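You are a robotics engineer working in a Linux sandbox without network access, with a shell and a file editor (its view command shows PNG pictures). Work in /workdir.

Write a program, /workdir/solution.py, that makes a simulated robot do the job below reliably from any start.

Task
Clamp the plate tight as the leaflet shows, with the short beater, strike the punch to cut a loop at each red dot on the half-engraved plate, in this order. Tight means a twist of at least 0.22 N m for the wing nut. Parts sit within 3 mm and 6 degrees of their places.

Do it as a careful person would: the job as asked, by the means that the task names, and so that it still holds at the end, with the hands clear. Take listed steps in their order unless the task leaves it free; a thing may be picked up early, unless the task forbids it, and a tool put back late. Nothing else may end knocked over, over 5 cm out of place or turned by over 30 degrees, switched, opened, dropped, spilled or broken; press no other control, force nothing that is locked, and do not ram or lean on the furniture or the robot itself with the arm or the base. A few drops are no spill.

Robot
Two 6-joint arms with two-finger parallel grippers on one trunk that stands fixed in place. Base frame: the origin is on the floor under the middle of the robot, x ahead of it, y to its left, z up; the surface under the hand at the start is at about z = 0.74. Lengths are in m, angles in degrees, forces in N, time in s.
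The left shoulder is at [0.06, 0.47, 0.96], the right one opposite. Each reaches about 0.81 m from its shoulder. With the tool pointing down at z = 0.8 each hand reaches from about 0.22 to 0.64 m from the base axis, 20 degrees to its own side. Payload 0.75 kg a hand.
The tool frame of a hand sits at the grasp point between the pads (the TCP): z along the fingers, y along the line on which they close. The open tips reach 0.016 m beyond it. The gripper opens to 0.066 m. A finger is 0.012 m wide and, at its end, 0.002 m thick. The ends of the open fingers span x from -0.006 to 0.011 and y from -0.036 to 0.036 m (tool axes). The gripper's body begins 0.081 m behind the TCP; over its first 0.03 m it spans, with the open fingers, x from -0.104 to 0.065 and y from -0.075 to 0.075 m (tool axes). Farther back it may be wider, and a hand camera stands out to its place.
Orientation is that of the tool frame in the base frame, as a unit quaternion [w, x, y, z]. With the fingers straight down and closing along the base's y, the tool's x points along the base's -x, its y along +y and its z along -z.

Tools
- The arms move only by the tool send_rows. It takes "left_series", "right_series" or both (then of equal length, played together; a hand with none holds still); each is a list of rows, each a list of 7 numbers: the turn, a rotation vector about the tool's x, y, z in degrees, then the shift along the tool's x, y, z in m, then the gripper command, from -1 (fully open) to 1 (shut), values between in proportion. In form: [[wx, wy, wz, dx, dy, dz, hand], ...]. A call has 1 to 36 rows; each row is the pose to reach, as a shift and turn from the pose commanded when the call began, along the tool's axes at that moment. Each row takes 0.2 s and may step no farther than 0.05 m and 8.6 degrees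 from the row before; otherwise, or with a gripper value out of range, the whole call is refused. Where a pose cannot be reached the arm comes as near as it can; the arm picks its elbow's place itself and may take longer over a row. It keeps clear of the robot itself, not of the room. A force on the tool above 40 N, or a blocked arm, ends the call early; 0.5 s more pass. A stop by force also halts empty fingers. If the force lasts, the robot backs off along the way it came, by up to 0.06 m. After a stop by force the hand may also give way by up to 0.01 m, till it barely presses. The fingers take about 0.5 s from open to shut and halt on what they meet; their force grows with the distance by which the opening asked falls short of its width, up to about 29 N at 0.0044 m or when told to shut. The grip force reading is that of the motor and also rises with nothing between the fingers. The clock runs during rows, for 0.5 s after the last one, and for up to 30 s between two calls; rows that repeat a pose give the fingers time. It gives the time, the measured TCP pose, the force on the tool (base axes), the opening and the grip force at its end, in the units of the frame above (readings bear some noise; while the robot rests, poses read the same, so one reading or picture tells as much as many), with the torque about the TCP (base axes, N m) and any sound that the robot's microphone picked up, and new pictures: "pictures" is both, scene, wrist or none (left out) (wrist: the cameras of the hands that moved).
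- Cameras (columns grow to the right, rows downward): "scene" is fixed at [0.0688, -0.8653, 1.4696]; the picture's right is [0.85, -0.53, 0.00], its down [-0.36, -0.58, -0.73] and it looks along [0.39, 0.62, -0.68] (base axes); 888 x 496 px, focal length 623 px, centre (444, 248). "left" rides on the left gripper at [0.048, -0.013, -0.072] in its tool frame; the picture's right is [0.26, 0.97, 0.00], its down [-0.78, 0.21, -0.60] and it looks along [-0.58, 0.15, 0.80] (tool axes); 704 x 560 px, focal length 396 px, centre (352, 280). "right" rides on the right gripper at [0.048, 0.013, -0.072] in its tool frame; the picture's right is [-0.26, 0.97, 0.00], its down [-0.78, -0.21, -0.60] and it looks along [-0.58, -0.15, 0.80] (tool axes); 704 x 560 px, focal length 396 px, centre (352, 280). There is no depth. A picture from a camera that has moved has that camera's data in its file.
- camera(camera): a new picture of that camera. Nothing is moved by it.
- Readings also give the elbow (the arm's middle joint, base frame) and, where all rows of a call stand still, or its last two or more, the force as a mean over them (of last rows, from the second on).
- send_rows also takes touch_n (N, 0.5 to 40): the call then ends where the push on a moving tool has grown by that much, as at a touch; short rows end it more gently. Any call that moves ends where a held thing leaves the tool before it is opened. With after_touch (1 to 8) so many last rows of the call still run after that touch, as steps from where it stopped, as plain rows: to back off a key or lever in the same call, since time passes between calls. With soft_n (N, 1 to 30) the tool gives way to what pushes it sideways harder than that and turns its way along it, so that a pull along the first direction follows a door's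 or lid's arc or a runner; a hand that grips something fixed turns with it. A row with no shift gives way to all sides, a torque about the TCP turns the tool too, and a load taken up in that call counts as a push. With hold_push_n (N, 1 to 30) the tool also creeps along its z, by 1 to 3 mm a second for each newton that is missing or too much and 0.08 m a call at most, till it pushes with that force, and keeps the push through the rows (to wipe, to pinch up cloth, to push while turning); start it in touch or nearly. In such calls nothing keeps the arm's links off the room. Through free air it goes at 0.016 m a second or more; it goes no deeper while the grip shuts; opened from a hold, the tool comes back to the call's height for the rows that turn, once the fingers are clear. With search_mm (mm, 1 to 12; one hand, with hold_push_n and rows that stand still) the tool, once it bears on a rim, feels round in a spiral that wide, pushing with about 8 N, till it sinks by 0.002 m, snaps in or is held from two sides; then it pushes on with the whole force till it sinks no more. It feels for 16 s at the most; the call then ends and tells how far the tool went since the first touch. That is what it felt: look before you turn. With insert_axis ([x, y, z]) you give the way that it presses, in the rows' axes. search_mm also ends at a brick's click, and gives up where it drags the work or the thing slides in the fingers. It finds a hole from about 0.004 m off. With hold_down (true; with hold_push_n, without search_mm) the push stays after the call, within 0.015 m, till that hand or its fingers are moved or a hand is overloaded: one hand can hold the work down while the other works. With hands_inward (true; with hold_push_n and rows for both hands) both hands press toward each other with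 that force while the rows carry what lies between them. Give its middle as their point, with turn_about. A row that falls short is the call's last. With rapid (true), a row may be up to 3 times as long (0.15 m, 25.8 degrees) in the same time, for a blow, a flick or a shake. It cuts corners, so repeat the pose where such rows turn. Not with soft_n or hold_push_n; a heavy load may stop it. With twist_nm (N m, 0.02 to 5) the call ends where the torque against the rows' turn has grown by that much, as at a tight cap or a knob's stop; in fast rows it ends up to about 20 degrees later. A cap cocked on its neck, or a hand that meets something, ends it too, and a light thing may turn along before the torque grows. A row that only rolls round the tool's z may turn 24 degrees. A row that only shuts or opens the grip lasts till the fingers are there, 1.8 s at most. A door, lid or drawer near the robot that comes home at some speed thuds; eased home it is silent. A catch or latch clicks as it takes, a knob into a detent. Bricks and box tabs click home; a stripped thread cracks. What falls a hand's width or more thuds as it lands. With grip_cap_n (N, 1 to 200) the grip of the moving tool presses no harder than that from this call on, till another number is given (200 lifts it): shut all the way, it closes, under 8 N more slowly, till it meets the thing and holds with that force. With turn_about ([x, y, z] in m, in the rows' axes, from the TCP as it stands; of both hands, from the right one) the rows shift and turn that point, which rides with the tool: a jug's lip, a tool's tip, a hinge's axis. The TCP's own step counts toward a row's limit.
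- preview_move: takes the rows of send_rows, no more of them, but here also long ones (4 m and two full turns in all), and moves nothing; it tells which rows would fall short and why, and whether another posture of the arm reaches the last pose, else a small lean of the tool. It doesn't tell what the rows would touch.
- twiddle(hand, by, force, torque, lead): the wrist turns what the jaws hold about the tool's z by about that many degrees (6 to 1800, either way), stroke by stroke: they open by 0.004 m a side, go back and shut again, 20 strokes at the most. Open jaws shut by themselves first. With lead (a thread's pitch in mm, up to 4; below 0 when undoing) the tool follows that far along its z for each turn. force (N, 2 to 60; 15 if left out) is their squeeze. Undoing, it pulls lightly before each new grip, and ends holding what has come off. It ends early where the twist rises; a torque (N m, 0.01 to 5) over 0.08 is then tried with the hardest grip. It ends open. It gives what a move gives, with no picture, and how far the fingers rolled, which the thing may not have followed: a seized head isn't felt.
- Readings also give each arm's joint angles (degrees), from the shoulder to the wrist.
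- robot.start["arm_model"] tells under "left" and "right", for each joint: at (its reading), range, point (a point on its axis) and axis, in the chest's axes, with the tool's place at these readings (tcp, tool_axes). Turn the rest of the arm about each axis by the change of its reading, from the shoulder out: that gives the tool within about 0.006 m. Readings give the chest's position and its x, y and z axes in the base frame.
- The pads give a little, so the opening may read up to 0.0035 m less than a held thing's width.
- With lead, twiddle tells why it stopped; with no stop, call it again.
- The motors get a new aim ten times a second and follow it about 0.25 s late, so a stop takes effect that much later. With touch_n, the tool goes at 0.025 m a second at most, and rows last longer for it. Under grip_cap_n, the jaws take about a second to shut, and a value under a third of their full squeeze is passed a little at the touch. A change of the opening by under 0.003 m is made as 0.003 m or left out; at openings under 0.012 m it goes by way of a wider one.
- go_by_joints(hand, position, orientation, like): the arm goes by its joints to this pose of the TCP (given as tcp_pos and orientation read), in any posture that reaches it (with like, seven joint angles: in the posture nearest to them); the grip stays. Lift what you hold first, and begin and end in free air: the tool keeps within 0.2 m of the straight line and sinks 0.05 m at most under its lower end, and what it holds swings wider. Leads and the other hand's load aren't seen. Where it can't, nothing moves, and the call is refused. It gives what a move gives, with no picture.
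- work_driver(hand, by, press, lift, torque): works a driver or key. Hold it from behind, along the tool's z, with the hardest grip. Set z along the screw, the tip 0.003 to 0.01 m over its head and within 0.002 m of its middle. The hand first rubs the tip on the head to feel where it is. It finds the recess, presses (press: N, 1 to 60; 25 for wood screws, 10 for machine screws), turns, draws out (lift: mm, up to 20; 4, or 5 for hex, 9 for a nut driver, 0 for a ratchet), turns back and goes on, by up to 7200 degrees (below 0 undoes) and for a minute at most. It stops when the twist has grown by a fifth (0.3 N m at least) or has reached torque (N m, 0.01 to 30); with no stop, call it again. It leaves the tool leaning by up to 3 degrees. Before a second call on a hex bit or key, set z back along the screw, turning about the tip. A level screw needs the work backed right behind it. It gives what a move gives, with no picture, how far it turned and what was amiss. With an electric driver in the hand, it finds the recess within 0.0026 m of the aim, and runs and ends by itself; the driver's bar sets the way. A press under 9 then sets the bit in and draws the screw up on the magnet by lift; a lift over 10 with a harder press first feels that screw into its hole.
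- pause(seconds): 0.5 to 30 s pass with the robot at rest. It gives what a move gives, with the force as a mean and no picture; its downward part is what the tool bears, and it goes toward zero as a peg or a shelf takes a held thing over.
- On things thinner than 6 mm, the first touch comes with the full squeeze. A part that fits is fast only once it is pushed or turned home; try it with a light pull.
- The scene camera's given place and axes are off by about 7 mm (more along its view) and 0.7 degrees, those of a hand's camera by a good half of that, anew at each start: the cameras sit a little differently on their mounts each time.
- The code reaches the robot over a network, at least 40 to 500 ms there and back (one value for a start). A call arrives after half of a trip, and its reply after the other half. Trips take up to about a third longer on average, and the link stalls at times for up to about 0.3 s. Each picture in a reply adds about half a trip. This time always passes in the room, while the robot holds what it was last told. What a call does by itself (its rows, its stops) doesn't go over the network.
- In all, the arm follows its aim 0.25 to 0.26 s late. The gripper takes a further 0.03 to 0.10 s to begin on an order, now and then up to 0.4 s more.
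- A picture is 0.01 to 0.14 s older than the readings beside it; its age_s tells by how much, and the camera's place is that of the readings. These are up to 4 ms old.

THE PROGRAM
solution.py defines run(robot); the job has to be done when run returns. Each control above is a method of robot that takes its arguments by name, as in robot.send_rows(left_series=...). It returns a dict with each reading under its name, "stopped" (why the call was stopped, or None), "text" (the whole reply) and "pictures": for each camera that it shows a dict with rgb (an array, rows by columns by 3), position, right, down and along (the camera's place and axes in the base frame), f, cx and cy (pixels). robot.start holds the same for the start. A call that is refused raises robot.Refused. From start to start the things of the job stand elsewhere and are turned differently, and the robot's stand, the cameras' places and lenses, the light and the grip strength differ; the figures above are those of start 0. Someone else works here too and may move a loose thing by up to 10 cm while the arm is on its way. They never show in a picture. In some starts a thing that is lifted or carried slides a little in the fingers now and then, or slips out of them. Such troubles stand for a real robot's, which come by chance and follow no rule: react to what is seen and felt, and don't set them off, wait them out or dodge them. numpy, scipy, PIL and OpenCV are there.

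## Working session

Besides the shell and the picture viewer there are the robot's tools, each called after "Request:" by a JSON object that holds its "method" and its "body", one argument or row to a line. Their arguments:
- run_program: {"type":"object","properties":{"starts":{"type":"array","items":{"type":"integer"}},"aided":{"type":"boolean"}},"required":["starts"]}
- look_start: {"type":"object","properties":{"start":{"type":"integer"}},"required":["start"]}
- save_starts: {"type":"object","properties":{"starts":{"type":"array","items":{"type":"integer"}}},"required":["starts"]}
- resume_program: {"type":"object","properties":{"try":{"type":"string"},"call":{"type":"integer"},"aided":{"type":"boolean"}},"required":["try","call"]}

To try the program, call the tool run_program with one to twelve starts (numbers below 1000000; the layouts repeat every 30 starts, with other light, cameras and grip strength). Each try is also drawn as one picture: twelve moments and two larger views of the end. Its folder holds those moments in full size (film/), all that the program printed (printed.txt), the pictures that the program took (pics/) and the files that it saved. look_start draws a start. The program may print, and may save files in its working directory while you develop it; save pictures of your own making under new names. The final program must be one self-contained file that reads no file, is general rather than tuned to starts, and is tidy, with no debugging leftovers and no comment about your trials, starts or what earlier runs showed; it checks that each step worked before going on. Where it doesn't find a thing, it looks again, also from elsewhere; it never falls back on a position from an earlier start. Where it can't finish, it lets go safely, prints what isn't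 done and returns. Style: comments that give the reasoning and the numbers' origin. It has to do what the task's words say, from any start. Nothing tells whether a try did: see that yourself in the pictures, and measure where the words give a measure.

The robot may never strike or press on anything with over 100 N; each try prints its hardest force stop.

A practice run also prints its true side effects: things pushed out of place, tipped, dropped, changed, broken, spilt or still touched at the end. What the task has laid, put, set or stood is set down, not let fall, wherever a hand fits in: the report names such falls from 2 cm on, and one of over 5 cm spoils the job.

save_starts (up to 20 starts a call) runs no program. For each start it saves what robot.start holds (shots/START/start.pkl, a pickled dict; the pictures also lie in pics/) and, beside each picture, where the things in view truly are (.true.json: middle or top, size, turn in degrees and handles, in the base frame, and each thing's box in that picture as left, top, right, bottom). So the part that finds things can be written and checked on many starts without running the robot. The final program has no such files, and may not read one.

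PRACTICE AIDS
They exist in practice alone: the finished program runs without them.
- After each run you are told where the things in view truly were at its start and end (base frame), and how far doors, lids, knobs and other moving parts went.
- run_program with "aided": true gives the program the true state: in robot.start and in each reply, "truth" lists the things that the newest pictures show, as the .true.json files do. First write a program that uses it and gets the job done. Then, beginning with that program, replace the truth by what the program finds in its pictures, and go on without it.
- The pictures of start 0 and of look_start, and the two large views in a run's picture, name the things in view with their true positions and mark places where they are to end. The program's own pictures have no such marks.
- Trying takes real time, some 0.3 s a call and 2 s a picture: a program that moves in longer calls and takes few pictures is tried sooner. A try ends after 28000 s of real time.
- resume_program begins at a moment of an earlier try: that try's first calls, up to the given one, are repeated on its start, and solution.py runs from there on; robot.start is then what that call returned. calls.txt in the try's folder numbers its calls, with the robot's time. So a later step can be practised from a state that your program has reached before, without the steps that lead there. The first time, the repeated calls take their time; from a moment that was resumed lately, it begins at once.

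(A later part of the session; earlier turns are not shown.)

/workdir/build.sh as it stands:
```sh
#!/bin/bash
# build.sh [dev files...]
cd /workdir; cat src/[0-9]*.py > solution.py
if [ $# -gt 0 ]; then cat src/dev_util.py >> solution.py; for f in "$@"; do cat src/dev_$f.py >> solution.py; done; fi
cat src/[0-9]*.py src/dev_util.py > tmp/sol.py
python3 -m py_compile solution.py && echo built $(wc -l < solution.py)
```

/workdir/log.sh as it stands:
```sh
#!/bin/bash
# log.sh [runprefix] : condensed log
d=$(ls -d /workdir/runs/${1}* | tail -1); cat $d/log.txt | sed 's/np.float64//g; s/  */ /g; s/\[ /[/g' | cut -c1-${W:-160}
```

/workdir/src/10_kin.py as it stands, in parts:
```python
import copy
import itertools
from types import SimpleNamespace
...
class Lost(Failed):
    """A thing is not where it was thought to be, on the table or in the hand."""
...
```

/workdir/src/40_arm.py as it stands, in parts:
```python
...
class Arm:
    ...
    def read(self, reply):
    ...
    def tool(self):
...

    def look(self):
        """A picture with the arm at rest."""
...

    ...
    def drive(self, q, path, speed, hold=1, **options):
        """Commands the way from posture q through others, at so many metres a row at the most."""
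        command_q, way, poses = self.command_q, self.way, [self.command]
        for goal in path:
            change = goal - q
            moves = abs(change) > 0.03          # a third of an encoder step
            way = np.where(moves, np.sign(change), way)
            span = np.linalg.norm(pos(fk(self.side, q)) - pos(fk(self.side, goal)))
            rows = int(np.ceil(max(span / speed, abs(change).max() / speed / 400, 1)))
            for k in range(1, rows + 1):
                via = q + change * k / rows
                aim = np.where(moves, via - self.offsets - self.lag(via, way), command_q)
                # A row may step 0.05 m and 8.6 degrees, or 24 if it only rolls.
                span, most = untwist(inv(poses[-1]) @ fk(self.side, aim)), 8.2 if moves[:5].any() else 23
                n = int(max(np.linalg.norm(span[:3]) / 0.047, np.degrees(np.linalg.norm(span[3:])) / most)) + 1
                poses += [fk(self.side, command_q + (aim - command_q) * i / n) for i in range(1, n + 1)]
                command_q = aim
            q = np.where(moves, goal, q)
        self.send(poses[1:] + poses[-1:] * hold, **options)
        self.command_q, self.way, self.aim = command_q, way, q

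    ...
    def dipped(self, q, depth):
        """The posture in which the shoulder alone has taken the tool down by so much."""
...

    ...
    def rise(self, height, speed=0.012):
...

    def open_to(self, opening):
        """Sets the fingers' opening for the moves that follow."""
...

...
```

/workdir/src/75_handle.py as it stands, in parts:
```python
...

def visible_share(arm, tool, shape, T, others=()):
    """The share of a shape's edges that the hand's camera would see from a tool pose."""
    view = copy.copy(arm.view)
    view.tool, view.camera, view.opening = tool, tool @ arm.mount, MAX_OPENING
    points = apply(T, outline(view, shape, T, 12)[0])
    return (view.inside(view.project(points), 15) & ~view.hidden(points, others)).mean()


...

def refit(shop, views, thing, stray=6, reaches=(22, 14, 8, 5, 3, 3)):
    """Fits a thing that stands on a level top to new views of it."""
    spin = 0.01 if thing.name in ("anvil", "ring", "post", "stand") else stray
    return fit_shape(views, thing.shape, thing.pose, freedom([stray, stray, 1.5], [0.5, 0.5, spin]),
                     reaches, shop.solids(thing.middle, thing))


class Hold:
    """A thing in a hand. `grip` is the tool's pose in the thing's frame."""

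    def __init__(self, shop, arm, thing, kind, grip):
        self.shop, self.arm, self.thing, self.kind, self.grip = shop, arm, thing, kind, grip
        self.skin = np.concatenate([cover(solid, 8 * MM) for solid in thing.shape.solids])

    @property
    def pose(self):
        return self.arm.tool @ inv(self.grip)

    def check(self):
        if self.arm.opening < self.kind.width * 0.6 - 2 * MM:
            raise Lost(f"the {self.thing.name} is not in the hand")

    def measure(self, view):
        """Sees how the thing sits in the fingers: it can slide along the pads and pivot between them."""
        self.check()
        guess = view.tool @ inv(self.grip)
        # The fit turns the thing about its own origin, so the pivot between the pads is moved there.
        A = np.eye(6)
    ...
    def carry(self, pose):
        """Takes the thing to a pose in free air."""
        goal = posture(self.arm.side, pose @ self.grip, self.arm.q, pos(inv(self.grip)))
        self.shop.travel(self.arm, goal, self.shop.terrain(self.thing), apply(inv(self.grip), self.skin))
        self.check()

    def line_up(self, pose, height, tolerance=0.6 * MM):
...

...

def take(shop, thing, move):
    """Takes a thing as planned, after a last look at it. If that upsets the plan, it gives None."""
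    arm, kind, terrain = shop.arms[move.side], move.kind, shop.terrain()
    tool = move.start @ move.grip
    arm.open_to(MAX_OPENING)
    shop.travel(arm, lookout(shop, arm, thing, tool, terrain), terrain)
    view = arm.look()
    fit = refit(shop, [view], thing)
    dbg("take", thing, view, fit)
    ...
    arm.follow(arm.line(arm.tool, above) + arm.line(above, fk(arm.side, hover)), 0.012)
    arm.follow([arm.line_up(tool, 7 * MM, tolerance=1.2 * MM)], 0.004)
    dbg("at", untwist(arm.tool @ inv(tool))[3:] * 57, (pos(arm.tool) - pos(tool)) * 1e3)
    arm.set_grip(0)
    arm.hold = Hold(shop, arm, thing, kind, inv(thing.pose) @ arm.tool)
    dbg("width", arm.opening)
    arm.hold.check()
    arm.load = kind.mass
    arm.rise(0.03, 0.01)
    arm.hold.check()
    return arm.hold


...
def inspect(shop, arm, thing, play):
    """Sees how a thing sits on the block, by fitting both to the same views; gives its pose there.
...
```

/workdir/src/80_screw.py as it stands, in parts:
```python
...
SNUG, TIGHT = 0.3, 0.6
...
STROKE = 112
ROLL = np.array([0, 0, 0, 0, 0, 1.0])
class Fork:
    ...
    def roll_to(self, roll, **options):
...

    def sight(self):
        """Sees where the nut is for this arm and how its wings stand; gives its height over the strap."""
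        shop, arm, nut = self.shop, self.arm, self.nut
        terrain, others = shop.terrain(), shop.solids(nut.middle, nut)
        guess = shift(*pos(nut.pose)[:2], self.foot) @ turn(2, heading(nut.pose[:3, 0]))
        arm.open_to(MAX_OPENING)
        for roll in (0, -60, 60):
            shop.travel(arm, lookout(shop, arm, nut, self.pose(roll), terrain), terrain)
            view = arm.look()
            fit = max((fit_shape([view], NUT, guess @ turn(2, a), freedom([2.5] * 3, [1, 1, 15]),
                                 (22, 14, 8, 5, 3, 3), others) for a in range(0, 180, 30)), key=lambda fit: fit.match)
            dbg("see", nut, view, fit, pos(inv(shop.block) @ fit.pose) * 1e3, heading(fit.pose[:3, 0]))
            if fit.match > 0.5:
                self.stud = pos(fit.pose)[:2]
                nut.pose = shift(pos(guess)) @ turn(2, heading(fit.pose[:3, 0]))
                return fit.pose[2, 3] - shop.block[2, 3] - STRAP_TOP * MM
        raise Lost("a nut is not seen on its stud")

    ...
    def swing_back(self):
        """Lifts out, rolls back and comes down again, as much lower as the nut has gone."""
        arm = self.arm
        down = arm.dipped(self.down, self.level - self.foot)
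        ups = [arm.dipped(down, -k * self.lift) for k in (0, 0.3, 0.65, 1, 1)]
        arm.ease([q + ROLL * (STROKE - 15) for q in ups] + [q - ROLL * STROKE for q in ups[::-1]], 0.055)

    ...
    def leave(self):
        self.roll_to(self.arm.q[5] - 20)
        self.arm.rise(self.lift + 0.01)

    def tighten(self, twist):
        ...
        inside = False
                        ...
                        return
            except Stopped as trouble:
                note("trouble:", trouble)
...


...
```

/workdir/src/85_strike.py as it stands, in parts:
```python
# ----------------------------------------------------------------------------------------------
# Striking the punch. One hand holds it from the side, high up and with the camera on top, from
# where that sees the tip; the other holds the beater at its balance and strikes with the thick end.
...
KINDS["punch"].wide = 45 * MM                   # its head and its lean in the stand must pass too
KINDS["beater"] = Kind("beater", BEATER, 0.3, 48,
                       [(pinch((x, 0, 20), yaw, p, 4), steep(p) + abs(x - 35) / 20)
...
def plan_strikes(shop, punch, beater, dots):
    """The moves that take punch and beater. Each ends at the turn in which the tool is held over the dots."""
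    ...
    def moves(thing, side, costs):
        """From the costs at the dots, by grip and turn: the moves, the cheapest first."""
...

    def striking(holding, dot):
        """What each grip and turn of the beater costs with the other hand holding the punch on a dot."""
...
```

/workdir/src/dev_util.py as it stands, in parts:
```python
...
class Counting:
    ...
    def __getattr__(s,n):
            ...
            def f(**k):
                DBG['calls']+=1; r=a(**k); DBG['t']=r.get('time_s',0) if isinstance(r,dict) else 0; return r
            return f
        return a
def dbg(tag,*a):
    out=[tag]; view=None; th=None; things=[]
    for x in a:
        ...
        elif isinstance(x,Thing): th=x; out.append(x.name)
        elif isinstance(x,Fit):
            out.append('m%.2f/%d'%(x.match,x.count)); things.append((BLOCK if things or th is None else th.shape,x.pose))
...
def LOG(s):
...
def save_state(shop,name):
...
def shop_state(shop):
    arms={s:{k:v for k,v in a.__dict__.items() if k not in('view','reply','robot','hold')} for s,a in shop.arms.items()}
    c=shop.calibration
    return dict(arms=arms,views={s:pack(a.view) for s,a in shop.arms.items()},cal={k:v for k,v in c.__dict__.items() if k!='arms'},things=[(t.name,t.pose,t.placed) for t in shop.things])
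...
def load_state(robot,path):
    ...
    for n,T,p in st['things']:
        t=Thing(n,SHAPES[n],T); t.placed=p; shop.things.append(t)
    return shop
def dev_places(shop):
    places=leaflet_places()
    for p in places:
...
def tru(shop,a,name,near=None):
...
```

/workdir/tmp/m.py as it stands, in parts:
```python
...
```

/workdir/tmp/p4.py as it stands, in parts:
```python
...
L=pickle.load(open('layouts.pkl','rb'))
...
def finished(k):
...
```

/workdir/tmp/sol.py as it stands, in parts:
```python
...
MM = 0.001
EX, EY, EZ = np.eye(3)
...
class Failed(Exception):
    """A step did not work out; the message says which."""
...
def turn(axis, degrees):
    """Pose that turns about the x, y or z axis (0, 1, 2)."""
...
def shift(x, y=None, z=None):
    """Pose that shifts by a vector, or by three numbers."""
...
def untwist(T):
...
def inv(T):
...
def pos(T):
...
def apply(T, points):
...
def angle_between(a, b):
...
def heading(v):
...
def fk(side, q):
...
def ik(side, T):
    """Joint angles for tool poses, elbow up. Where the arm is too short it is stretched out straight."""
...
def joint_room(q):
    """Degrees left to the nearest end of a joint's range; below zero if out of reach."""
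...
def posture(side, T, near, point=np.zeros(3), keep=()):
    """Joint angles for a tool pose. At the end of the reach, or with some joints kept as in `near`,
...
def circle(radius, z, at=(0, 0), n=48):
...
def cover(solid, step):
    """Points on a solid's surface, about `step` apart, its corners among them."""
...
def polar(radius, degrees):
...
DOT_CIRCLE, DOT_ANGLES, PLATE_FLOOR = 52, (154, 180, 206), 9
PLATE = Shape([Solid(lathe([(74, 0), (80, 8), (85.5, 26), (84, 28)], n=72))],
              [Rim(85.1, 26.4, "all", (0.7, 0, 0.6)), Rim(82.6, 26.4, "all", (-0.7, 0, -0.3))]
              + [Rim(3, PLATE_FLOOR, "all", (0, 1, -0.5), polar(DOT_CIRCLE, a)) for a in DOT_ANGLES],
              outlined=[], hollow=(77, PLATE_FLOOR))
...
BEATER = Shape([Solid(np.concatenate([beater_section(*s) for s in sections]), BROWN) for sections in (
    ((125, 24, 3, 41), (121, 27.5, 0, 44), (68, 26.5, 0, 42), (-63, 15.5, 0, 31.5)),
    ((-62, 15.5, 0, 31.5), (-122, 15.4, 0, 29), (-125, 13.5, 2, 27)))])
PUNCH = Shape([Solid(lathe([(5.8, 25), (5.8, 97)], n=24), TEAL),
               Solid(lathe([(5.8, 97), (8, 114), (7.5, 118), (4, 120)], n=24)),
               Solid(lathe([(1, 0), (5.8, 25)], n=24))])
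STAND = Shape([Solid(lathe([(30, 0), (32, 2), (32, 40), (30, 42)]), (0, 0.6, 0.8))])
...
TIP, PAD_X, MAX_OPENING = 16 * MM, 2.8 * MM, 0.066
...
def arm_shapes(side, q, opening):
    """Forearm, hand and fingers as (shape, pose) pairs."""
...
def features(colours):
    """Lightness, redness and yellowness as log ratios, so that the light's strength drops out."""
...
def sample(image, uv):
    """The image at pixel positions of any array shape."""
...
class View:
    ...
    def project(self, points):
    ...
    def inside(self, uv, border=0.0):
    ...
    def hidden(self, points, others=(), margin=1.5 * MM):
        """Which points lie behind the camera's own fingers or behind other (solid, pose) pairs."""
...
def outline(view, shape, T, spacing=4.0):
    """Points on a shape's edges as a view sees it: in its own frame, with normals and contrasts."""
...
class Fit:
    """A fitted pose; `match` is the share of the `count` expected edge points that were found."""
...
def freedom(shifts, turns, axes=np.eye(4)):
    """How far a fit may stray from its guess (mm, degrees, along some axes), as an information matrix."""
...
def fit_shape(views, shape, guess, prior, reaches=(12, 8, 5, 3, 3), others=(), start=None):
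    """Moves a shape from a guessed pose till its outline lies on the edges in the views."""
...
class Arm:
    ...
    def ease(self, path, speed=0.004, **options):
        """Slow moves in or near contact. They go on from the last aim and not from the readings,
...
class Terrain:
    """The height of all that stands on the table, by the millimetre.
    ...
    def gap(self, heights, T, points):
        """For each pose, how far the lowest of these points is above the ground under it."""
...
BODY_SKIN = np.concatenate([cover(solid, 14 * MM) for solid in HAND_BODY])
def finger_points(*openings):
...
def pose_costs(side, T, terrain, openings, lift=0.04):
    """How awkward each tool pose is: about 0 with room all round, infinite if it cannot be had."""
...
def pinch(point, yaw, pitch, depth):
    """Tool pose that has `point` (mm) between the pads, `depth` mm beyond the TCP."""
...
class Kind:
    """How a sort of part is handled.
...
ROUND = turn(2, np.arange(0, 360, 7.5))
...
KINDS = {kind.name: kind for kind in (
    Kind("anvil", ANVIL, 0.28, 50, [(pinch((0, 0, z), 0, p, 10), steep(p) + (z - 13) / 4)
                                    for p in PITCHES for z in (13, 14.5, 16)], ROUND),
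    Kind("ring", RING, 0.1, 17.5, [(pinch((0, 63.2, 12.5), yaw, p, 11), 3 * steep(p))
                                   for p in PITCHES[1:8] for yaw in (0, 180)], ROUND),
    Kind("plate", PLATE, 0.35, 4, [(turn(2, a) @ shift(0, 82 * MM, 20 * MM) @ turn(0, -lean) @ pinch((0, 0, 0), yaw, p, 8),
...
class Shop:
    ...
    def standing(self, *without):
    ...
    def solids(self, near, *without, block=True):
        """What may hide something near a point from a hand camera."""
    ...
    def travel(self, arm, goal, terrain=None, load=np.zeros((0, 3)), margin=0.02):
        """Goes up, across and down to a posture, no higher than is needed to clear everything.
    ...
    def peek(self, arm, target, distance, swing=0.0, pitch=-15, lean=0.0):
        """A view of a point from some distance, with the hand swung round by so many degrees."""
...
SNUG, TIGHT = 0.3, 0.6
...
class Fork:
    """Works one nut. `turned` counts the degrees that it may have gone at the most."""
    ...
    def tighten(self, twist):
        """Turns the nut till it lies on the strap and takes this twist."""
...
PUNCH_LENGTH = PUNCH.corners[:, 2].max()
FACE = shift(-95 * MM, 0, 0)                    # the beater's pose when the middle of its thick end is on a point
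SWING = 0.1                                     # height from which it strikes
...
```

```bash
cd /workdir/tmp; cat > p5.py <<'E'
from p4 import *
shop=finished(1); B=shop.block; g=lambda n:[t for t in shop.things if t.name==n][0]
dots=apply(B,np.array([[*polar(52,a),21] for a in DOT_ANGLES])*MM)
p,b=g('punch'),g('beater')
k=KINDS['punch']; dot=dots[1]
T=shift(dot)@ROUND@k.grips[7]; j=np.argmin(abs(heading(T[:,:3,2])+30)); q=ik('left',T[j]); print(q)
ter=Terrain(shop.standing(p,b)+arm_shapes('left',q,k.width)); head=dot+PUNCH_LENGTH*EZ
i,j=((head[:2]-ter.CORNER)/MM).astype(int); print(((ter.wide[i-80:i+41:10,j-40:j+81:10]-head[2])*1e3).astype(int))
kb=KINDS['beater']; heads=shift(head)@ROUND@FACE
c=pose_costs('right',heads@kb.grips[:,None],ter,(kb.width,),SWING); print(c.min(0))
skin = np.concatenate([cover(solid, 8 * MM) for solid in BEATER.solids]); print((ter.gap(ter.wide,heads,skin)*1e3).round())
E
python3 p5.py
```

```text
[-65.05  36.3  103.7  126.07  42.51  33.11]
[[-142    5    6    9    9   33   38   25   26   28   30   31   33]
 [-142 -142 -142   10    9   53   53   49   34   25   27   29   30]
 [-142 -142   10   10   49   52   53   53   53   45   30   26   27]
 [-142 -142   10   10   44   49   51   52   53   53   53   23   13]
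 [-142 -142    3    8   10   10   46   49   51   53   52   10   11]
 [-101 -100   -3    0    5    8  -34   43   48   49   10    9    8]
 [-100 -100  -11   -6   -2   -3    4   10   10   10   10   10    6]
 [-100 -119  -20  -14  -10   -8   -1    3    7   10   10 -142  -85]
 [-119 -119 -119  -21  -20  -13   -8   -4    0 -100  -88  -88  -63]
 [-119 -119 -119  -30  -25  -20  -16 -119 -119 -119  -88  -66  -63]
 [-119 -119 -119 -119  -33 -119 -119 -119 -119 -119  -88  -88  -88]
 [-119 -119 -119 -119 -119 -119 -119 -119 -119 -119 -119 -100 -100]
 [-119 -119 -119 -119 -119 -119 -119 -119 -119 -119 -119 -100 -100]]
[ inf  inf  inf  inf  inf 0.05 0.01 0.01 0.01 0.01 0.   0.   0.   0.   0.01 0.01 0.03 0.18  inf  inf  inf  inf  inf 0.73 0.5  0.42 0.2  0.12 0.03 0.09 0.62  inf  inf  inf  inf  inf  inf  inf  inf
  inf  inf  inf  inf  inf  inf  inf  inf  inf]
[ -53.  -53.  -51.  -45.  -40.  -10.   -7.   -5.   -2.   -5.   -8.   -9.  -10.  -10.   -7.   -6.   -9.  -10.   -9.   -8.   -6.   -7.   -9.  -10.  -10.   -6.   -7.  -10.  -10.   -9.   -7.   -5.   -2.
   -4.   -7.   -9.  -40.  -46.  -47.  -50.  -53.  -85. -136. -138. -131.  -97.  -58.  -53.]
```

```bash
cd /workdir
python3 - <<'E'
def sub(f,a,b):
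    s=open(f).read(); assert a in s,(f,a); open(f,'w').write(s.replace(a,b,1))
f='src/85_strike.py'
s=open(f).read()
a=s.index('# Striking the punch.'); b=s.index('KINDS["beater"]')
s=s[:a]+'''# Striking the punch. One hand holds it from the side, well under its head. The other holds the
# beater at its balance and strikes with the thick end; between blows it stands aside, and its
# camera tells where the tip is and what has become of the dot.
# ----------------------------------------------------------------------------------------------

KINDS["punch"] = Kind("punch", PUNCH, 0.1, 11.6,
                      [(pinch((0, 0, z), 0, p, 6), abs(p - 74) / 15 + (z - 60) / 15)
                       for p in (68, 74, 80) for z in (60, 66, 72)], ROUND, play=((2, 0.5, 2), (1, 4, 1)))
KINDS["punch"].wide = 45 * MM                   # its head and its lean in the stand must pass too
'''+s[b:]
s+='''

def redness(view, spot):
    """How much redder than its surroundings the plate is at a spot."""
    F = [features(sample(view.image, view.project(spot + circle(r, 0, n=16) * MM)))[:, 1] for r in (1.5, 8)]
    return np.median(F[0]) - np.median(F[1])


class Chasing:
    """Both hands at work on the clamped plate."""

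    def __init__(self, shop, plate):
        self.shop, self.plate = shop, plate
        self.bias = np.zeros(3)                 # where the holding arm must aim, less where the dot is

    def aside(self, dot):
        """A posture of the striking arm from which its camera sees the tip on a dot, past the beater."""
        shop, hold = self.shop, self.beater
        arm, terrain = hold.arm, shop.terrain(hold.thing)
        ready = shift(dot + (PUNCH_LENGTH + SWING / 2) * EZ) @ self.striking.end @ FACE
        skin = np.r_[BODY_SKIN, apply(inv(hold.grip), hold.skin)]
        others = shop.solids(dot, hold.thing, self.plate, self.punch.thing)
        others += [(solid, T) for shape, T in shop.in_the_way for solid in shape.solids]
        marks = dot + np.r_[circle(12, 0, n=8), circle(8, 25, n=8), circle(8, 45, n=8)] * MM
        rim = apply(self.plate.pose, circle(85, 26, n=24) * MM)
        best, best_score = None, -np.inf
        for x, y, z in itertools.product(np.arange(-0.2, 0.11, 0.025), np.arange(-0.15, 0.16, 0.025), (0, -0.05)):
            pose = ready @ shift(x, y, z)
            view = imagined(arm, pose @ hold.grip, arm.opening)
            slant = angle_between(pos(view.camera) - dot, EZ)
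            if slant < 25 or not view.inside(view.project(marks), 30).all():
                continue
            q = ik(arm.side, view.tool)
            if joint_room(q) < 3 or terrain.gap(terrain.wide, view.tool[None], skin)[0] < 0.015:
                continue
            hiding = others + [(solid, pose) for solid in BEATER.solids]
            score = (3 - 3 * view.hidden(marks, hiding, 4 * MM).mean() - 3 * np.linalg.norm(pos(view.camera) - dot)
                     + (view.inside(view.project(rim), 10) & ~view.hidden(rim, hiding)).mean())
            if score > best_score:
                best, best_score = q, score
        if best is None:
            raise Failed("there is no view of the punch's tip")
        dbg("aside", best_score, best)
        return best

    def watch(self):
        """A picture from aside, with the plate's pose in it and what may hide things there."""
        shop, hold = self.shop, self.beater
        if abs(hold.arm.q - self.post).max() > 3:
            shop.travel(hold.arm, self.post, shop.terrain(hold.thing), apply(inv(hold.grip), hold.skin))
        view = hold.arm.look()
        held = hold.measure(view)
        others = [(solid, T) for shape, T in shop.in_the_way + [(BEATER, hold.pose)] for solid in shape.solids]
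        others += shop.solids(self.plate.middle, hold.thing, self.plate, self.punch.thing)
        fit = fit_shape([view], PLATE, self.plate.pose, freedom([2, 2, 1], [0.4] * 3), (10, 7, 5, 3, 3), others)
        dbg("watch", view, (BEATER, held), (PLATE, fit), (pos(fit.pose) - pos(self.plate.pose)) * 1e3,
            untwist(self.striking.grip @ inv(hold.grip)) * ([1e3] * 3 + [57.3] * 3))
        return view, fit.pose if fit.match > 0.4 else self.plate.pose, others

    def mind_punch(self):
        arm = self.punch.arm
        self.punch.thing.pose = self.punch.pose
        self.shop.in_the_way = arm_shapes(arm.side, arm.q, arm.opening)

    def stand_punch(self, dot):
        """Stands the punch on a dot (plate frame)."""
        hold, arm = self.punch, self.punch.arm
        spot = apply(self.plate.pose, dot[None])[0]
        for attempt in range(6):
            view = arm.look()
            dbg("punch", view, (PUNCH, hold.measure(view)), untwist(self.holding.grip @ inv(hold.grip)) * ([1e3] * 3 + [57.3] * 3))
            goal = shift(spot + self.bias) @ self.holding.end
            arm.drive(arm.q, [arm.dipped(hold.line_up(goal, 8 * MM), 4 * MM)], 0.003)
            self.mind_punch()
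            view, plate, others = self.watch()
            seen = apply(plate, dot[None])[0]
            guess = shift(seen - spot - self.bias) @ hold.pose
            guess[2, 3] = seen[2]
            fit = fit_shape([view], PUNCH, guess, freedom([4, 4, 0.5], [1.5, 1.5, 0.01]), (14, 9, 6, 4, 3, 3), others)
            miss = (pos(fit.pose) - seen) * [1, 1, 0]
            dbg("tip", view, (PUNCH, fit), miss * 1e3, angle_between(fit.pose[:3, 2], EZ), (pos(hold.pose) - pos(goal)) * 1e3, arm.force, self.bias * 1e3)
            if fit.match > 0.45:
                self.bias = pos(hold.pose) - spot - miss
                if np.linalg.norm(miss) < 1.2 * MM:
                    return
            arm.rise(8 * MM, 0.006)
        raise Failed("the punch does not come to stand on its dot")

    def blow(self, beyond, dwell):
        hold, arm = self.beater, self.beater.arm
        head = shift(pos(self.punch.pose @ shift(PUNCH_LENGTH * EZ)) - self.bias) @ self.striking.end @ FACE
        hold.carry(shift(SWING * EZ) @ head)
        top = arm.q
        bottom = posture(arm.side, shift(-beyond * EZ) @ head @ hold.grip, top)
        arm.drive(top, [bottom] * dwell + [top], 0.15, rapid=True)
'''
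open(f,'w').write(s)
sub('src/40_arm.py','''                # A row may step 0.05 m and 8.6 degrees, or 24 if it only rolls.
                span, most = untwist(inv(poses[-1]) @ fk(self.side, aim)), 8.2 if moves[:5].any() else 23
                n = int(max(np.linalg.norm(span[:3]) / 0.047, np.degrees(np.linalg.norm(span[3:])) / most)) + 1
''','''                # A row may step 0.05 m and 8.6 degrees, or 24 if it only rolls; a rapid one thrice that.
                span, most = untwist(inv(poses[-1]) @ fk(self.side, aim)), 8.2 if moves[:5].any() else 23
                share = max(np.linalg.norm(span[:3]) / 0.047, np.degrees(np.linalg.norm(span[3:])) / most)
                n = int(share / (3 if options.get("rapid") else 1)) + 1
''')
f='src/75_handle.py'
s=open(f).read()
a=s.index('def visible_share'); b=s.index('def refit')
s=s[:a]+'''def imagined(arm, tool, opening):
    """The view that a hand's camera would have from a tool pose; only its geometry is of use."""
    view = copy.copy(arm.view)
    view.tool, view.camera, view.opening = tool, tool @ arm.mount, opening
    return view


def lookout(shop, arm, thing, tool, terrain):
    """A posture a little back from and over a tool pose, with a good view of a thing."""
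    best, best_score = None, -np.inf
    opening, load = (arm.opening, arm.hold.load) if arm.hold else (MAX_OPENING, np.zeros((0, 3)))
    skin = np.r_[BODY_SKIN, finger_points(opening), load]
    others, top = shop.solids(thing.middle, thing), apply(thing.pose, thing.shape.corners)[:, 2].max()
    # A hand that lies nearly level with its camera underneath has to bow to see the table.
    for bow in (0, 25, 45):
        for back, up in itertools.product((0, 0.025, 0.05, 0.08), (0.02, 0.04, 0.07, 0.1, 0.13)):
            q = posture(arm.side, shift(up * EZ) @ tool @ shift(0, 0, -back) @ turn(1, bow), ik(arm.side, tool))
            T = fk(arm.side, q)
            # The hand stays above the thing's top, in case it has been moved under it.
            if terrain.gap(terrain.wide, T[None], skin)[0] > 4 * MM and apply(T, skin)[:, 2].min() > top + 3 * MM:
                view = imagined(arm, T, opening)
                points = apply(thing.pose, outline(view, thing.shape, thing.pose, 12)[0])
                score = (view.inside(view.project(points), 15) & ~view.hidden(points, others)).mean() - 2 * (back + up)
                if score > best_score:
                    best, best_score = q, score
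        if best_score > 0.4:
            break
    if best is None:
        raise Failed(f"there is no room to look at the {thing.name}")
    return best


'''+s[b:]
open(f,'w').write(s)
sub(f,'''    spin = 0.01 if thing.name in ("anvil", "ring", "post", "stand") else stray
    return fit_shape(views, thing.shape, thing.pose, freedom([stray, stray, 1.5], [0.5, 0.5, spin]),''','''    spin = 0.01 if thing.name in ("anvil", "ring", "post", "stand", "punch") else stray
    lean = 3 if thing.name == "punch" else 0.5  # it has that much play in its stand
    return fit_shape(views, thing.shape, thing.pose, freedom([stray, stray, 1.5], [lean, lean, spin]),''')
sub(f,'''    def check(self):''','''    @property
    def load(self):
        """Points of the thing in the tool's frame."""
        return apply(inv(self.grip), self.skin)

    def check(self):''')
sub(f,'''self.shop.terrain(self.thing), apply(inv(self.grip), self.skin))''','''self.shop.terrain(self.thing), self.load)''')
sub(f,'def take(shop, thing, move):','def take(shop, thing, move, lift=0.03):')
sub(f,'arm.rise(0.03, 0.01)','arm.rise(lift, 0.01)')
s=open('src/85_strike.py').read().replace('apply(inv(hold.grip), hold.skin)','hold.load'); open('src/85_strike.py','w').write(s)
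sub('src/dev_util.py',"        elif isinstance(x,Fit):","        elif isinstance(x,tuple) and isinstance(x[-1],Fit): out.append('m%.2f/%d'%(x[1].match,x[1].count)); things.append((x[0],x[1].pose))\n        elif isinstance(x,Fit):")
sub('src/dev_util.py',"DBG['t']=r.get('time_s',0) if isinstance(r,dict) else 0; return r","""DBG['t']=r.get('time_s',0) if isinstance(r,dict) else 0
                for l in r.get('text','').split('\\n'):
                    if 'sound' in l.lower() or 'hear' in l.lower(): LOG('SOUND '+l)
                return r""")
sub('src/dev_util.py',"in('view','reply','robot','hold')} for s,a in shop.arms.items()}","in('view','reply','robot','hold')} for s,a in shop.arms.items()}\n    for s,a in shop.arms.items(): arms[s]['held']=a.hold and (shop.things.index(a.hold.thing),a.hold.grip)")
sub('src/dev_util.py',"t.placed=p; shop.things.append(t)\n","t.placed=p; shop.things.append(t)\n    for a in shop.arms.values():\n        if getattr(a,'held',None): t=shop.things[a.held[0]]; a.hold=Hold(shop,a,t,KINDS[t.name],a.held[1])\n")
E
cat > src/dev_h.py <<'E'
def run(robot):
    robot=Counting(robot); shop=load_state(robot,'/workdir/runs/035_start1/state_snug.pkl')
    places=dev_places(shop); g=lambda n:[t for t in shop.things if t.name==n][0]
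    forks=[Fork(shop,p.thing) for p in places[9:]]
    for f in forks: f.turned=2185
    for f in forks[::-1]+forks[2:]: f.tighten(TIGHT)
    plate,punch,beater=g('plate'),g('punch'),g('beater'); L,R=shop.arms.values()
    local=np.array([[*polar(DOT_CIRCLE,a),PLATE_FLOOR] for a in DOT_ANGLES])*MM
    L.open_to(MAX_OPENING); shop.peek(L,apply(plate.pose,local)[1],.2); dbg('plate',pos(inspect(shop,L,plate,2))*1e3,tru(shop,L,'plate'),[round(float(redness(L.view,d)),2) for d in apply(plate.pose,local)])
    for v in shop.peek(L,punch.middle,.16,0,25): dbg('pp',v,(PUNCH,refit(shop,[v],punch)),(STAND,refit(shop,[v],g('stand'))))
    c=Chasing(shop,plate); dots=apply(plate.pose,local); c.holding,c.striking=plan_strikes(shop,punch,beater,dots)
    save_state(shop,'tight')
    c.punch=take(shop,punch,c.holding,.05)
    c.punch.carry(shift(dots[0]+.03*EZ)@c.holding.end); L.busy=True; c.mind_punch()
    for v in shop.peek(R,dots[0]+.04*EZ,.17,0,35): dbg('tipview',v,(PUNCH,Fit(c.punch.pose,0,0,None)))
    c.beater=take(shop,beater,c.striking); R.busy=True
    c.post=c.aside(dots[0]); c.watch()
    c.stand_punch(local[0])
    save_state(shop,'onpunch'); pickle.dump((c.bias,c.post,c.holding.__dict__|{'kind':None},c.striking.__dict__|{'kind':None}),open('c.pkl','wb'))
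    for beyond,dwell in ((5,2),(15,2),(30,1),(40,1)):
        try: c.blow(beyond*MM,dwell)
        except Stopped as e: dbg('STOP',e)
        dbg('blow',beyond,dwell,R.reply['text'][:0],R.opening,L.opening)
        L.rise(.02); c.mind_punch(); v,P,o=c.watch(); dbg('red',[round(float(redness(v,d)),2) for d in apply(P,local)])
        c.stand_punch(local[0])
E
./build.sh h; cd tmp; python3 p4.py $(seq 0 29) | sed 's/  */ /g'; grep fork log.txt | awk '{printf "%s%s ", substr($4,1,1),$5}'; rm log.txt
```

```text
built 2315
0 1.9s l c1.2 t74 y-22 z64 [ -71 48 85 108 49 -133] [ -23 51 90 123 47 -147] | c0.1 t0 y82 [ 46 26 76 0 77 143] f23
1 1.7s l c1.1 t74 y-14 z64 [ -69 44 93 105 54 -137] [ -23 50 91 111 54 -143] | c0.4 t10 y82 [ 47 30 69 5 71 -36] f25
2 1.7s l c1.2 t74 y-22 z64 [ -69 48 84 108 48 -133] [ -24 50 93 117 52 -146] | c0.1 t0 y82 [ 45 28 72 0 78 -36] f23
3 1.7s l c1.6 t74 y-30 z64 [ -65 56 67 110 36 -125] [ 0 47 99 -98 65 146] | c0.1 t0 y75 [ 38 27 74 0 78 -36] f24
4 1.7s l c1.4 t74 y-22 z64 [ -72 55 70 100 48 -123] [ 3 48 97 -101 62 145] | c0.1 t0 y90 [ 41 22 83 0 74 131] f21
5 1.8s l c1.5 t74 y-22 z64 [ -71 55 69 100 47 -123] [ -30 51 90 125 46 -148] | c0.1 t0 y82 [ 42 22 83 0 74 -40] f21
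6 1.7s l c1.2 t74 y-30 z64 [ -62 48 83 123 38 -139] [ 5 48 97 -111 57 147] | c0.4 t0 y75 [ 42 33 64 0 81 147] f25
7 3.4s l c1.1 t74 y-14 z64 [ -70 44 93 105 55 -137] [ 8 49 95 -116 53 147] | c0.6 t10 y90 [ 46 30 69 7 72 134] f25
8 4.1s l c1.3 t74 y-7 z64 [ -64 43 94 104 56 -138] [ -13 57 76 133 35 -147] | c0.6 t30 y75 [ 45 31 72 18 50 -38] f26
9 5.4s l c1.1 t74 y-14 z64 [ -70 44 94 105 55 -137] [ -33 48 97 88 71 -144] | c0.7 t10 y82 [ 48 29 71 5 70 -35] f24
10 2.1s l c1.1 t74 y-14 z64 [ -70 44 92 105 54 -137] [ 12 48 98 -103 62 145] | c0.5 t10 y82 [ 47 30 70 6 70 -36] f25
11 2.1s l c1.2 t74 y-22 z64 [ -66 51 78 109 44 -130] [ 2 48 97 -111 57 147] | c0.1 t10 y75 [ 41 26 76 5 68 -35] f24
12 3.5s l c1.5 t74 y-22 z64 [ -72 55 68 98 48 -121] [ -1 49 94 -114 54 146] | c0.2 t0 y90 [ 40 20 85 0 73 130] f21
13 10.6s l c1.1 t74 y0 z64 [ -70 43 94 93 65 -136] [ 23 48 97 -86 72 144] | c0.7 t30 y82 [ 47 28 78 21 50 -45] f24
14 9.4s l c1.2 t74 y-22 z64 [ -62 44 92 119 45 -142] [ -17 54 83 130 40 -147] | c0.8 t10 y67 [ 45 32 66 3 71 -22] f27
15 11.7s l c1.1 t74 y-7 z64 [ -63 44 93 104 55 -137] [ -10 52 88 128 44 -148] | c0.9 t30 y75 [ 44 31 72 18 50 -38] f26
16 2.1s l c1.2 t74 y-22 z64 [ -65 51 78 109 44 -131] [ -29 49 95 107 58 -144] | c0.2 t10 y75 [ 41 27 75 5 69 -35] f25
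17 3.4s l c1.6 t74 y-22 z64 [ -72 55 68 98 48 -121] [ -13 54 82 -130 40 147] | c0.1 t0 y90 [ 41 20 85 0 73 131] f21
18 2.1s l c1.2 t74 y-14 z64 [ -70 43 94 105 55 -138] [ -25 51 89 132 43 -151] | c0.1 t10 y82 [ 48 30 70 5 71 -35] f25
19 2.1s l c1.3 t74 y-22 z64 [ -65 51 77 109 43 -130] [ -31 48 97 105 60 -146] | c0.2 t10 y75 [ 40 28 73 6 69 -36] f25
20 3.4s l c1.5 t74 y-22 z64 [ -72 55 69 99 47 -122] [ -32 50 91 124 47 -148] | c0.1 t0 y82 [ 42 21 84 0 74 -40] f21
21 2.0s l c1.2 t74 y-22 z64 [ -65 50 79 110 44 -131] [ -27 48 96 110 57 -146] | c0.1 t10 y75 [ 41 27 74 5 69 -35] f25
22 2.0s l c1.1 t74 y-7 z64 [ -70 41 99 101 60 -140] [ 17 49 95 -99 63 143] | c0.3 t20 y82 [ 49 31 70 12 61 -37] f24
23 the hands do not reach the dots with punch and beater
24 11.2s l c1.1 t74 y-7 z64 [ -64 44 93 104 55 -137] [ -24 47 99 91 69 -145] | c1.0 t30 y75 [ 44 31 72 18 50 -38] f26
25 1.7s l c1.1 t74 y-14 z64 [ -70 44 92 105 54 -137] [ -26 48 97 100 63 -145] | c0.3 t10 y82 [ 47 29 71 6 70 -36] f25
26 12.3s l c1.2 t74 y-14 z64 [ -61 41 100 116 51 -144] [ 6 52 87 -120 47 144] | c1.1 t20 y67 [ 48 34 65 7 61 -21] f26
27 5.2s l c1.1 t74 y-7 z64 [ -70 41 99 101 60 -140] [ 17 47 98 -100 64 145] | c0.7 t20 y82 [ 49 31 70 12 61 -37] f24
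28 2.0s l c1.2 t74 y-14 z64 [ -70 44 92 105 54 -137] [ -7 52 87 -125 45 147] | c0.5 t10 y90 [ 46 30 69 7 72 134] f25
29 16.3s l c1.4 t74 y-22 z64 [ -65 50 79 110 44 -131] [ -24 57 76 134 35 -147] | c1.7 t30 y-149 [ 47 38 61 -11 52 22] f25
r18 l0 r0 r28 l0 r0 r20 l0 r0 r22 r6 r0 r12 r0 r0 r12 r0 r0 r28 l4 r0 r28 l0 r0 l32 l0 r0 r26 l0 r0 r28 l0 r0 r26 l2 r0 r10 r0 r0 l22 l0 r0 r38 l0 r0 l34 l0 r0 r28 l2 r0 r10 r0 r0 r28 l0 r0 r28 l4 r0 r12 r0 r0 r28 l2 r0 l22 l0 r0 l34 l0 r0 r28 l0 r0 l32 l0 r0 l22 l0 r0 r28 l0 r0 r28 l2 r0 
```

Request:
{"method": "resume_program", "body": {
  "try": "runs/035_start1",
  "call": 786,
  "aided": true
}}

```text
start 1: the program crashed; ended at 1634 s after 21 calls; force stops 0; side effects: none; picture: runs/036_start1/film.png
truly, at the start (base frame, m): round anvil middle [0.417, 0.453, 0.749], turned -31.0 degrees; leather ring middle [0.619, 0.245, 0.749], turned -95.0 degrees; half-engraved plate middle [0.355, 0.283, 0.754], turned -86.0 degrees; heel post middle [0.444, -0.333, 0.76], turned -159.0 degrees; clamp strap middle [0.611, -0.185, 0.746], turned 166.0 degrees; heel post middle [0.489, -0.391, 0.76], turned -163.0 degrees; clamp strap middle [0.596, -0.394, 0.746], turned 93.0 degrees; heel post middle [0.45, -0.209, 0.76], turned 127.0 degrees; clamp strap middle [0.377, -0.21, 0.746], turned 131.0 degrees; wing nut middle [0.305, -0.162, 0.747], turned 159.0 degrees; wing nut middle [0.539, -0.281, 0.747], turned -21.0 degrees; wing nut middle [0.303, -0.249, 0.747], turned -102.0 degrees; short beater middle [0.439, -0.469, 0.762], turned 7.0 degrees
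truly, at the end (base frame, m): half-engraved plate middle [0.454, -0.011, 0.796], turned -92.0 degrees; heel post middle [0.59, -0.01, 0.79], turned -93.0 degrees; clamp strap middle [0.401, -0.104, 0.816], turned -121.0 degrees; heel post middle [0.388, 0.107, 0.79], turned -93.0 degrees; clamp strap middle [0.4, 0.084, 0.816], turned 121.0 degrees; heel post middle [0.387, -0.127, 0.79], turned 23.0 degrees; clamp strap middle [0.563, -0.01, 0.816], turned 1.0 degrees; wing nut middle [0.401, -0.103, 0.835], turned 133.0 degrees; wing nut middle [0.563, -0.01, 0.835], turned 128.0 degrees; wing nut middle [0.401, 0.083, 0.835], turned 49.0 degrees; short beater middle [0.439, -0.469, 0.762], turned 7.0 degrees; teal punch middle [0.649, 0.387, 0.806], turned -91.0 degrees; punch stand middle [0.65, 0.39, 0.761], turned -91.0 degrees; leaflet middle [0.81, -0.075, 0.873], turned -88.0 degrees
Traceback (most recent call last):
  File "solution.py", line 2296, in run
    for f in forks[::-1]+forks[2:]: f.tighten(TIGHT)
                                    ~~~~~~~~~^^^^^^^
  File "solution.py", line 2010, in tighten
    self.leave()
    ~~~~~~~~~~^^
  File "solution.py", line 1992, in leave
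    self.roll_to(self.arm.q[5] - 20)
    ~~~~~~~~~~~~^^^^^^^^^^^^^^^^^^^^
  File "solution.py", line 1941, in roll_to
    self.arm.ease([self.arm.aim + ROLL * (roll - self.arm.aim[5])], 0.055, hold=0, **options)
    ~~~~~~~~~~~~~^^^^^^^^^^^^^^^^^^^^^^^^^^^^^^^^^^^^^^^^^^^^^^^^^^^^^^^^^^^^^^^^^^^^^^^^^^^^
  File "solution.py", line 728, in ease
    self.drive(self.aim, path, speed, **options)
    ~~~~~~~~~~^^^^^^^^^^^^^^^^^^^^^^^^^^^^^^^^^^
  File "solution.py", line 713, in drive
    self.send(poses[1:] + poses[-1:] * hold, **options)
    ~~~~~~~~~^^^^^^^^^^^^^^^^^^^^^^^^^^^^^^^^^^^^^^^^^^
  File "solution.py", line 680, in send
    raise trouble(self.reply["stopped"])
<run_path>.Lost: stopped in row 2 (left hand): the held thing left the tool; the commanded pose is now the measured one
```

```bash
cd /workdir; W=210 ./log.sh 036 | grep -v line_up
```

```text
[786 1584s] fork right 28
[786 1584s] fork left 0
[786 1584s] fork right 0
[788 1589s] see nut m0.91/98 [-53.17 -93.38 53.44] -19.23 #86
[795 1604s] stroke 2221 -113 -32 [0.34 1.38 -1.92] [0.03 0.66]
[799 1611s] see nut m0.91/89 [-53.42 -93.44 53.45] -46.28 #87
[802 1622s] see nut m0.83/84 [-54.21 93.27 52.92] -104 #88
[806 1632s] stroke 2222 -125 -43 [2.54 0.43 -3.3 ] [-0.01 0.66]
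```

```bash
cd /workdir; python3 - <<'E'
def sub(f,a,b):
    s=open(f).read(); assert a in s,(f,a); open(f,'w').write(s.replace(a,b,1))
f='src/80_screw.py'
sub(f,'''        self.arm.ease([self.arm.aim + ROLL * (roll - self.arm.aim[5])], 0.055, hold=0, **options)
''','''        goal = self.arm.aim + ROLL * (roll - self.arm.aim[5])
        for _ in range(4):
            # The robot takes a nut that both fingers press on for a held thing, and stops as they part.
            with contextlib.suppress(Lost):
                return self.arm.ease([goal], 0.055, hold=0, **options)
''')
sub(f,'''        down = arm.dipped(self.down, self.level''','''        if -arm.twist > SNUG / 2:
            self.roll_to(STROKE - 15)
        down = arm.dipped(self.down, self.level''')
sub(f,'except Stopped as trouble:','except (Stopped, Lost) as trouble:')
sub(f,'''        self.arm.rise(self.lift + 0.01)
''','''        with contextlib.suppress(Lost):
            self.arm.rise(self.lift + 0.01)
''')
sub(f,'raise Lost("a nut is not seen on its stud")','raise Failed("a nut is not seen on its stud")')
sub('src/10_kin.py','import copy\n','import contextlib\nimport copy\n')
E
./build.sh h
```

```text
built 2323
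```

Request:
{"method": "resume_program", "body": {
  "try": "runs/035_start1",
  "call": 786,
  "aided": true
}}

```text
start 1: the program crashed; ended at 1847 s after 128 calls; force stops 0; side effects: chase punch is still touched; picture: runs/037_start1/film.png
truly, at the start (base frame, m): round anvil middle [0.417, 0.453, 0.749], turned -31.0 degrees; leather ring middle [0.619, 0.245, 0.749], turned -95.0 degrees; half-engraved plate middle [0.355, 0.283, 0.754], turned -86.0 degrees; heel post middle [0.444, -0.333, 0.76], turned -159.0 degrees; clamp strap middle [0.611, -0.185, 0.746], turned 166.0 degrees; heel post middle [0.489, -0.391, 0.76], turned -163.0 degrees; clamp strap middle [0.596, -0.394, 0.746], turned 93.0 degrees; heel post middle [0.45, -0.209, 0.76], turned 127.0 degrees; clamp strap middle [0.377, -0.21, 0.746], turned 131.0 degrees; wing nut middle [0.305, -0.162, 0.747], turned 159.0 degrees; wing nut middle [0.539, -0.281, 0.747], turned -21.0 degrees; wing nut middle [0.303, -0.249, 0.747], turned -102.0 degrees; short beater middle [0.439, -0.469, 0.762], turned 7.0 degrees
truly, at the end (base frame, m): half-engraved plate middle [0.454, -0.01, 0.796], turned -92.0 degrees; heel post middle [0.59, -0.01, 0.79], turned -93.0 degrees; clamp strap middle [0.401, -0.104, 0.816], turned -121.0 degrees; heel post middle [0.388, 0.107, 0.79], turned -93.0 degrees; clamp strap middle [0.4, 0.084, 0.816], turned 121.0 degrees; heel post middle [0.387, -0.127, 0.79], turned 23.0 degrees; clamp strap middle [0.563, -0.009, 0.816], turned 0.0 degrees; wing nut middle [0.401, -0.103, 0.835], turned 115.0 degrees; wing nut middle [0.563, -0.01, 0.835], turned 95.0 degrees; wing nut middle [0.401, 0.083, 0.835], turned 48.0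 degrees; short beater middle [0.466, -0.116, 0.982], turned 83.0 degrees; teal punch middle [0.41, 0.008, 0.859], turned -150.0 degrees; leaflet middle [0.81, -0.075, 0.873], turned -88.0 degrees
Traceback (most recent call last):
  File "solution.py", line 2316, in run
    c.stand_punch(local[0])
    ~~~~~~~~~~~~~^^^^^^^^^^
  File "solution.py", line 2183, in stand_punch
    raise Failed("the punch does not come to stand on its dot")
<run_path>.Failed: the punch does not come to stand on its dot
```

```bash
cd /workdir; W=210 ./log.sh 037 | grep -v line_up | tail -n +9
```

```text
[811 1639s] see nut m0.95/65 [-54.16 93.38 52.7 ] 48.39 #89
[814 1651s] see nut m0.81/77 [108.35 1.23 53.19] -50.61 #90
[825 1671s] stroke 2288 -86 60 [-11.7 2.06 -14.45] [0.1 0.15 0.11 0.54 0.66]
[829 1679s] see nut m0.91/86 [108.33 1.21 53.02] -84.8 #91
[831 1683s] see nut m0.99/85 [-53.57 -93.53 53.37] 132.9 #92
[836 1694s] stroke 2256 -86 -8 [2.26 1.55 6.99] [0.03 0.93]
[840 1702s] see nut m0.77/95 [-53.06 -93.37 52.64] -63.97 #93
[844 1714s] inspect plate m0.91/311 m0.98/170 [0.17 0.09 0.23 0.23 0.24 0.3 ] #94
[844 1714s] plate [-0.95 -0.21 13.48] [-4.4 -3.2 25.7] y-92.0 t0 [1.01, 1.11, 1.06]
[846 1720s] pp m0.62/117 m0.97/126 #95
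[846 1720s] STATE tight at call 846
[848 1727s] take punch m0.54/115 [-3. 0.1 0.7] #96
[852 1737s] at [-0.59 0.17 0.49] [0.88 -0.88 2.43]
[853 1739s] width 0.0106
[857 1752s] take beater m0.82/195 [-1.4 -0.6 0.6] #97
[867 1771s] at [1. -1.29 -0.51] [2.18 2.75 3.4 ]
[868 1772s] width 0.0502
[869 1774s] aside 0.6392 [41.11 43.09 37.71 8.01 91.07 -40.22]
[871 1781s] watch m0.25/61 m0.90/105 [-0.72 0.43 0.35] [-2.8 -2.76 -2.09 -0.78 1.35 0.38] #98
[872 1782s] punch m0.25/165 [-0. 1.51 -1.69 0.23 -0.55 -0.42] #99
[880 1796s] watch m0.26/61 m0.63/75 [-0.31 0.63 0.3 ] [-2.8 -2.76 -2.09 -0.78 1.35 0.38] #100
[880 1796s] tip m0.39/23 [2.55 0.05 0. ] 0.3501 [1.43 -0.28 -0.07] [-4.3 7.3 3.8] [0. 0. 0.] #101
[882 1799s] punch m0.35/182 [-0. 1.51 -1.69 0.23 -0.55 -0.42] #102
[885 1804s] watch m0.25/59 m0.60/73 [-0.19 0.38 0.16] [-2.8 -2.76 -2.09 -0.78 1.35 0.38] #103
[885 1804s] tip m0.41/22 [0.73 2.27 0. ] 0.6361 [-0.37 -1.54 0.04] [0.4 -0.2 3.8] [0. 0. 0.] #104
[887 1807s] punch m0.28/169 [-0. 1.51 -1.69 0.23 -0.55 -0.42] #105
[891 1813s] watch m0.25/60 m0.62/77 [-0.41 0.31 0.27] [-2.8 -2.76 -2.09 -0.78 1.35 0.38] #106
[891 1813s] tip m0.33/21 [1.9 3.23 0. ] 0.6199 [1.03 0.94 0.08] [-0.7 1.6 3.3] [0. 0. 0.] #107
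[893 1816s] punch m0.30/168 [-0. 1.51 -1.69 0.23 -0.55 -0.42] #108
[898 1824s] watch m0.32/60 m0.58/76 [-0.22 0.4 0.24] [-2.8 -2.76 -2.09 -0.78 1.35 0.38] #109
[898 1824s] tip m0.59/22 [1.82 4.19 0. ] 0.6691 [0.75 0.38 -0.26] [-1.1 2.1 4.6] [0. 0. 0.] #110
[900 1826s] punch m0.28/169 [-0. 1.51 -1.69 0.23 -0.55 -0.42] #111
[904 1832s] watch m0.30/60 m0.59/73 [-0.25 0.7 0.21] [-2.8 -2.76 -2.09 -0.78 1.35 0.38] #112
[904 1832s] tip m0.35/23 [0.51 -1.66 0. ] 0.2913 [0.39 -1.98 0.13] [-4.3 8.8 5.6] [-1.07 -3.81 -0.26] #113
[906 1835s] punch m0.34/175 [-0. 1.51 -1.69 0.23 -0.55 -0.42] #114
[913 1846s] watch m0.31/61 m0.56/73 [-0.35 0.43 0.17] [-2.8 -2.76 -2.09 -0.78 1.35 0.38] #115
[913 1846s] tip m0.36/22 [0.65 -0.33 0. ] 0.5927 [1.17 -0.63 0.17] [-2. 1.5 6.2] [-1.07 -3.81 -0.26] #116
```

```bash
cd /workdir; python3 tmp/m.py 37 3 0.75 95 96 97 98 99 101
```

```text
(no output)
```

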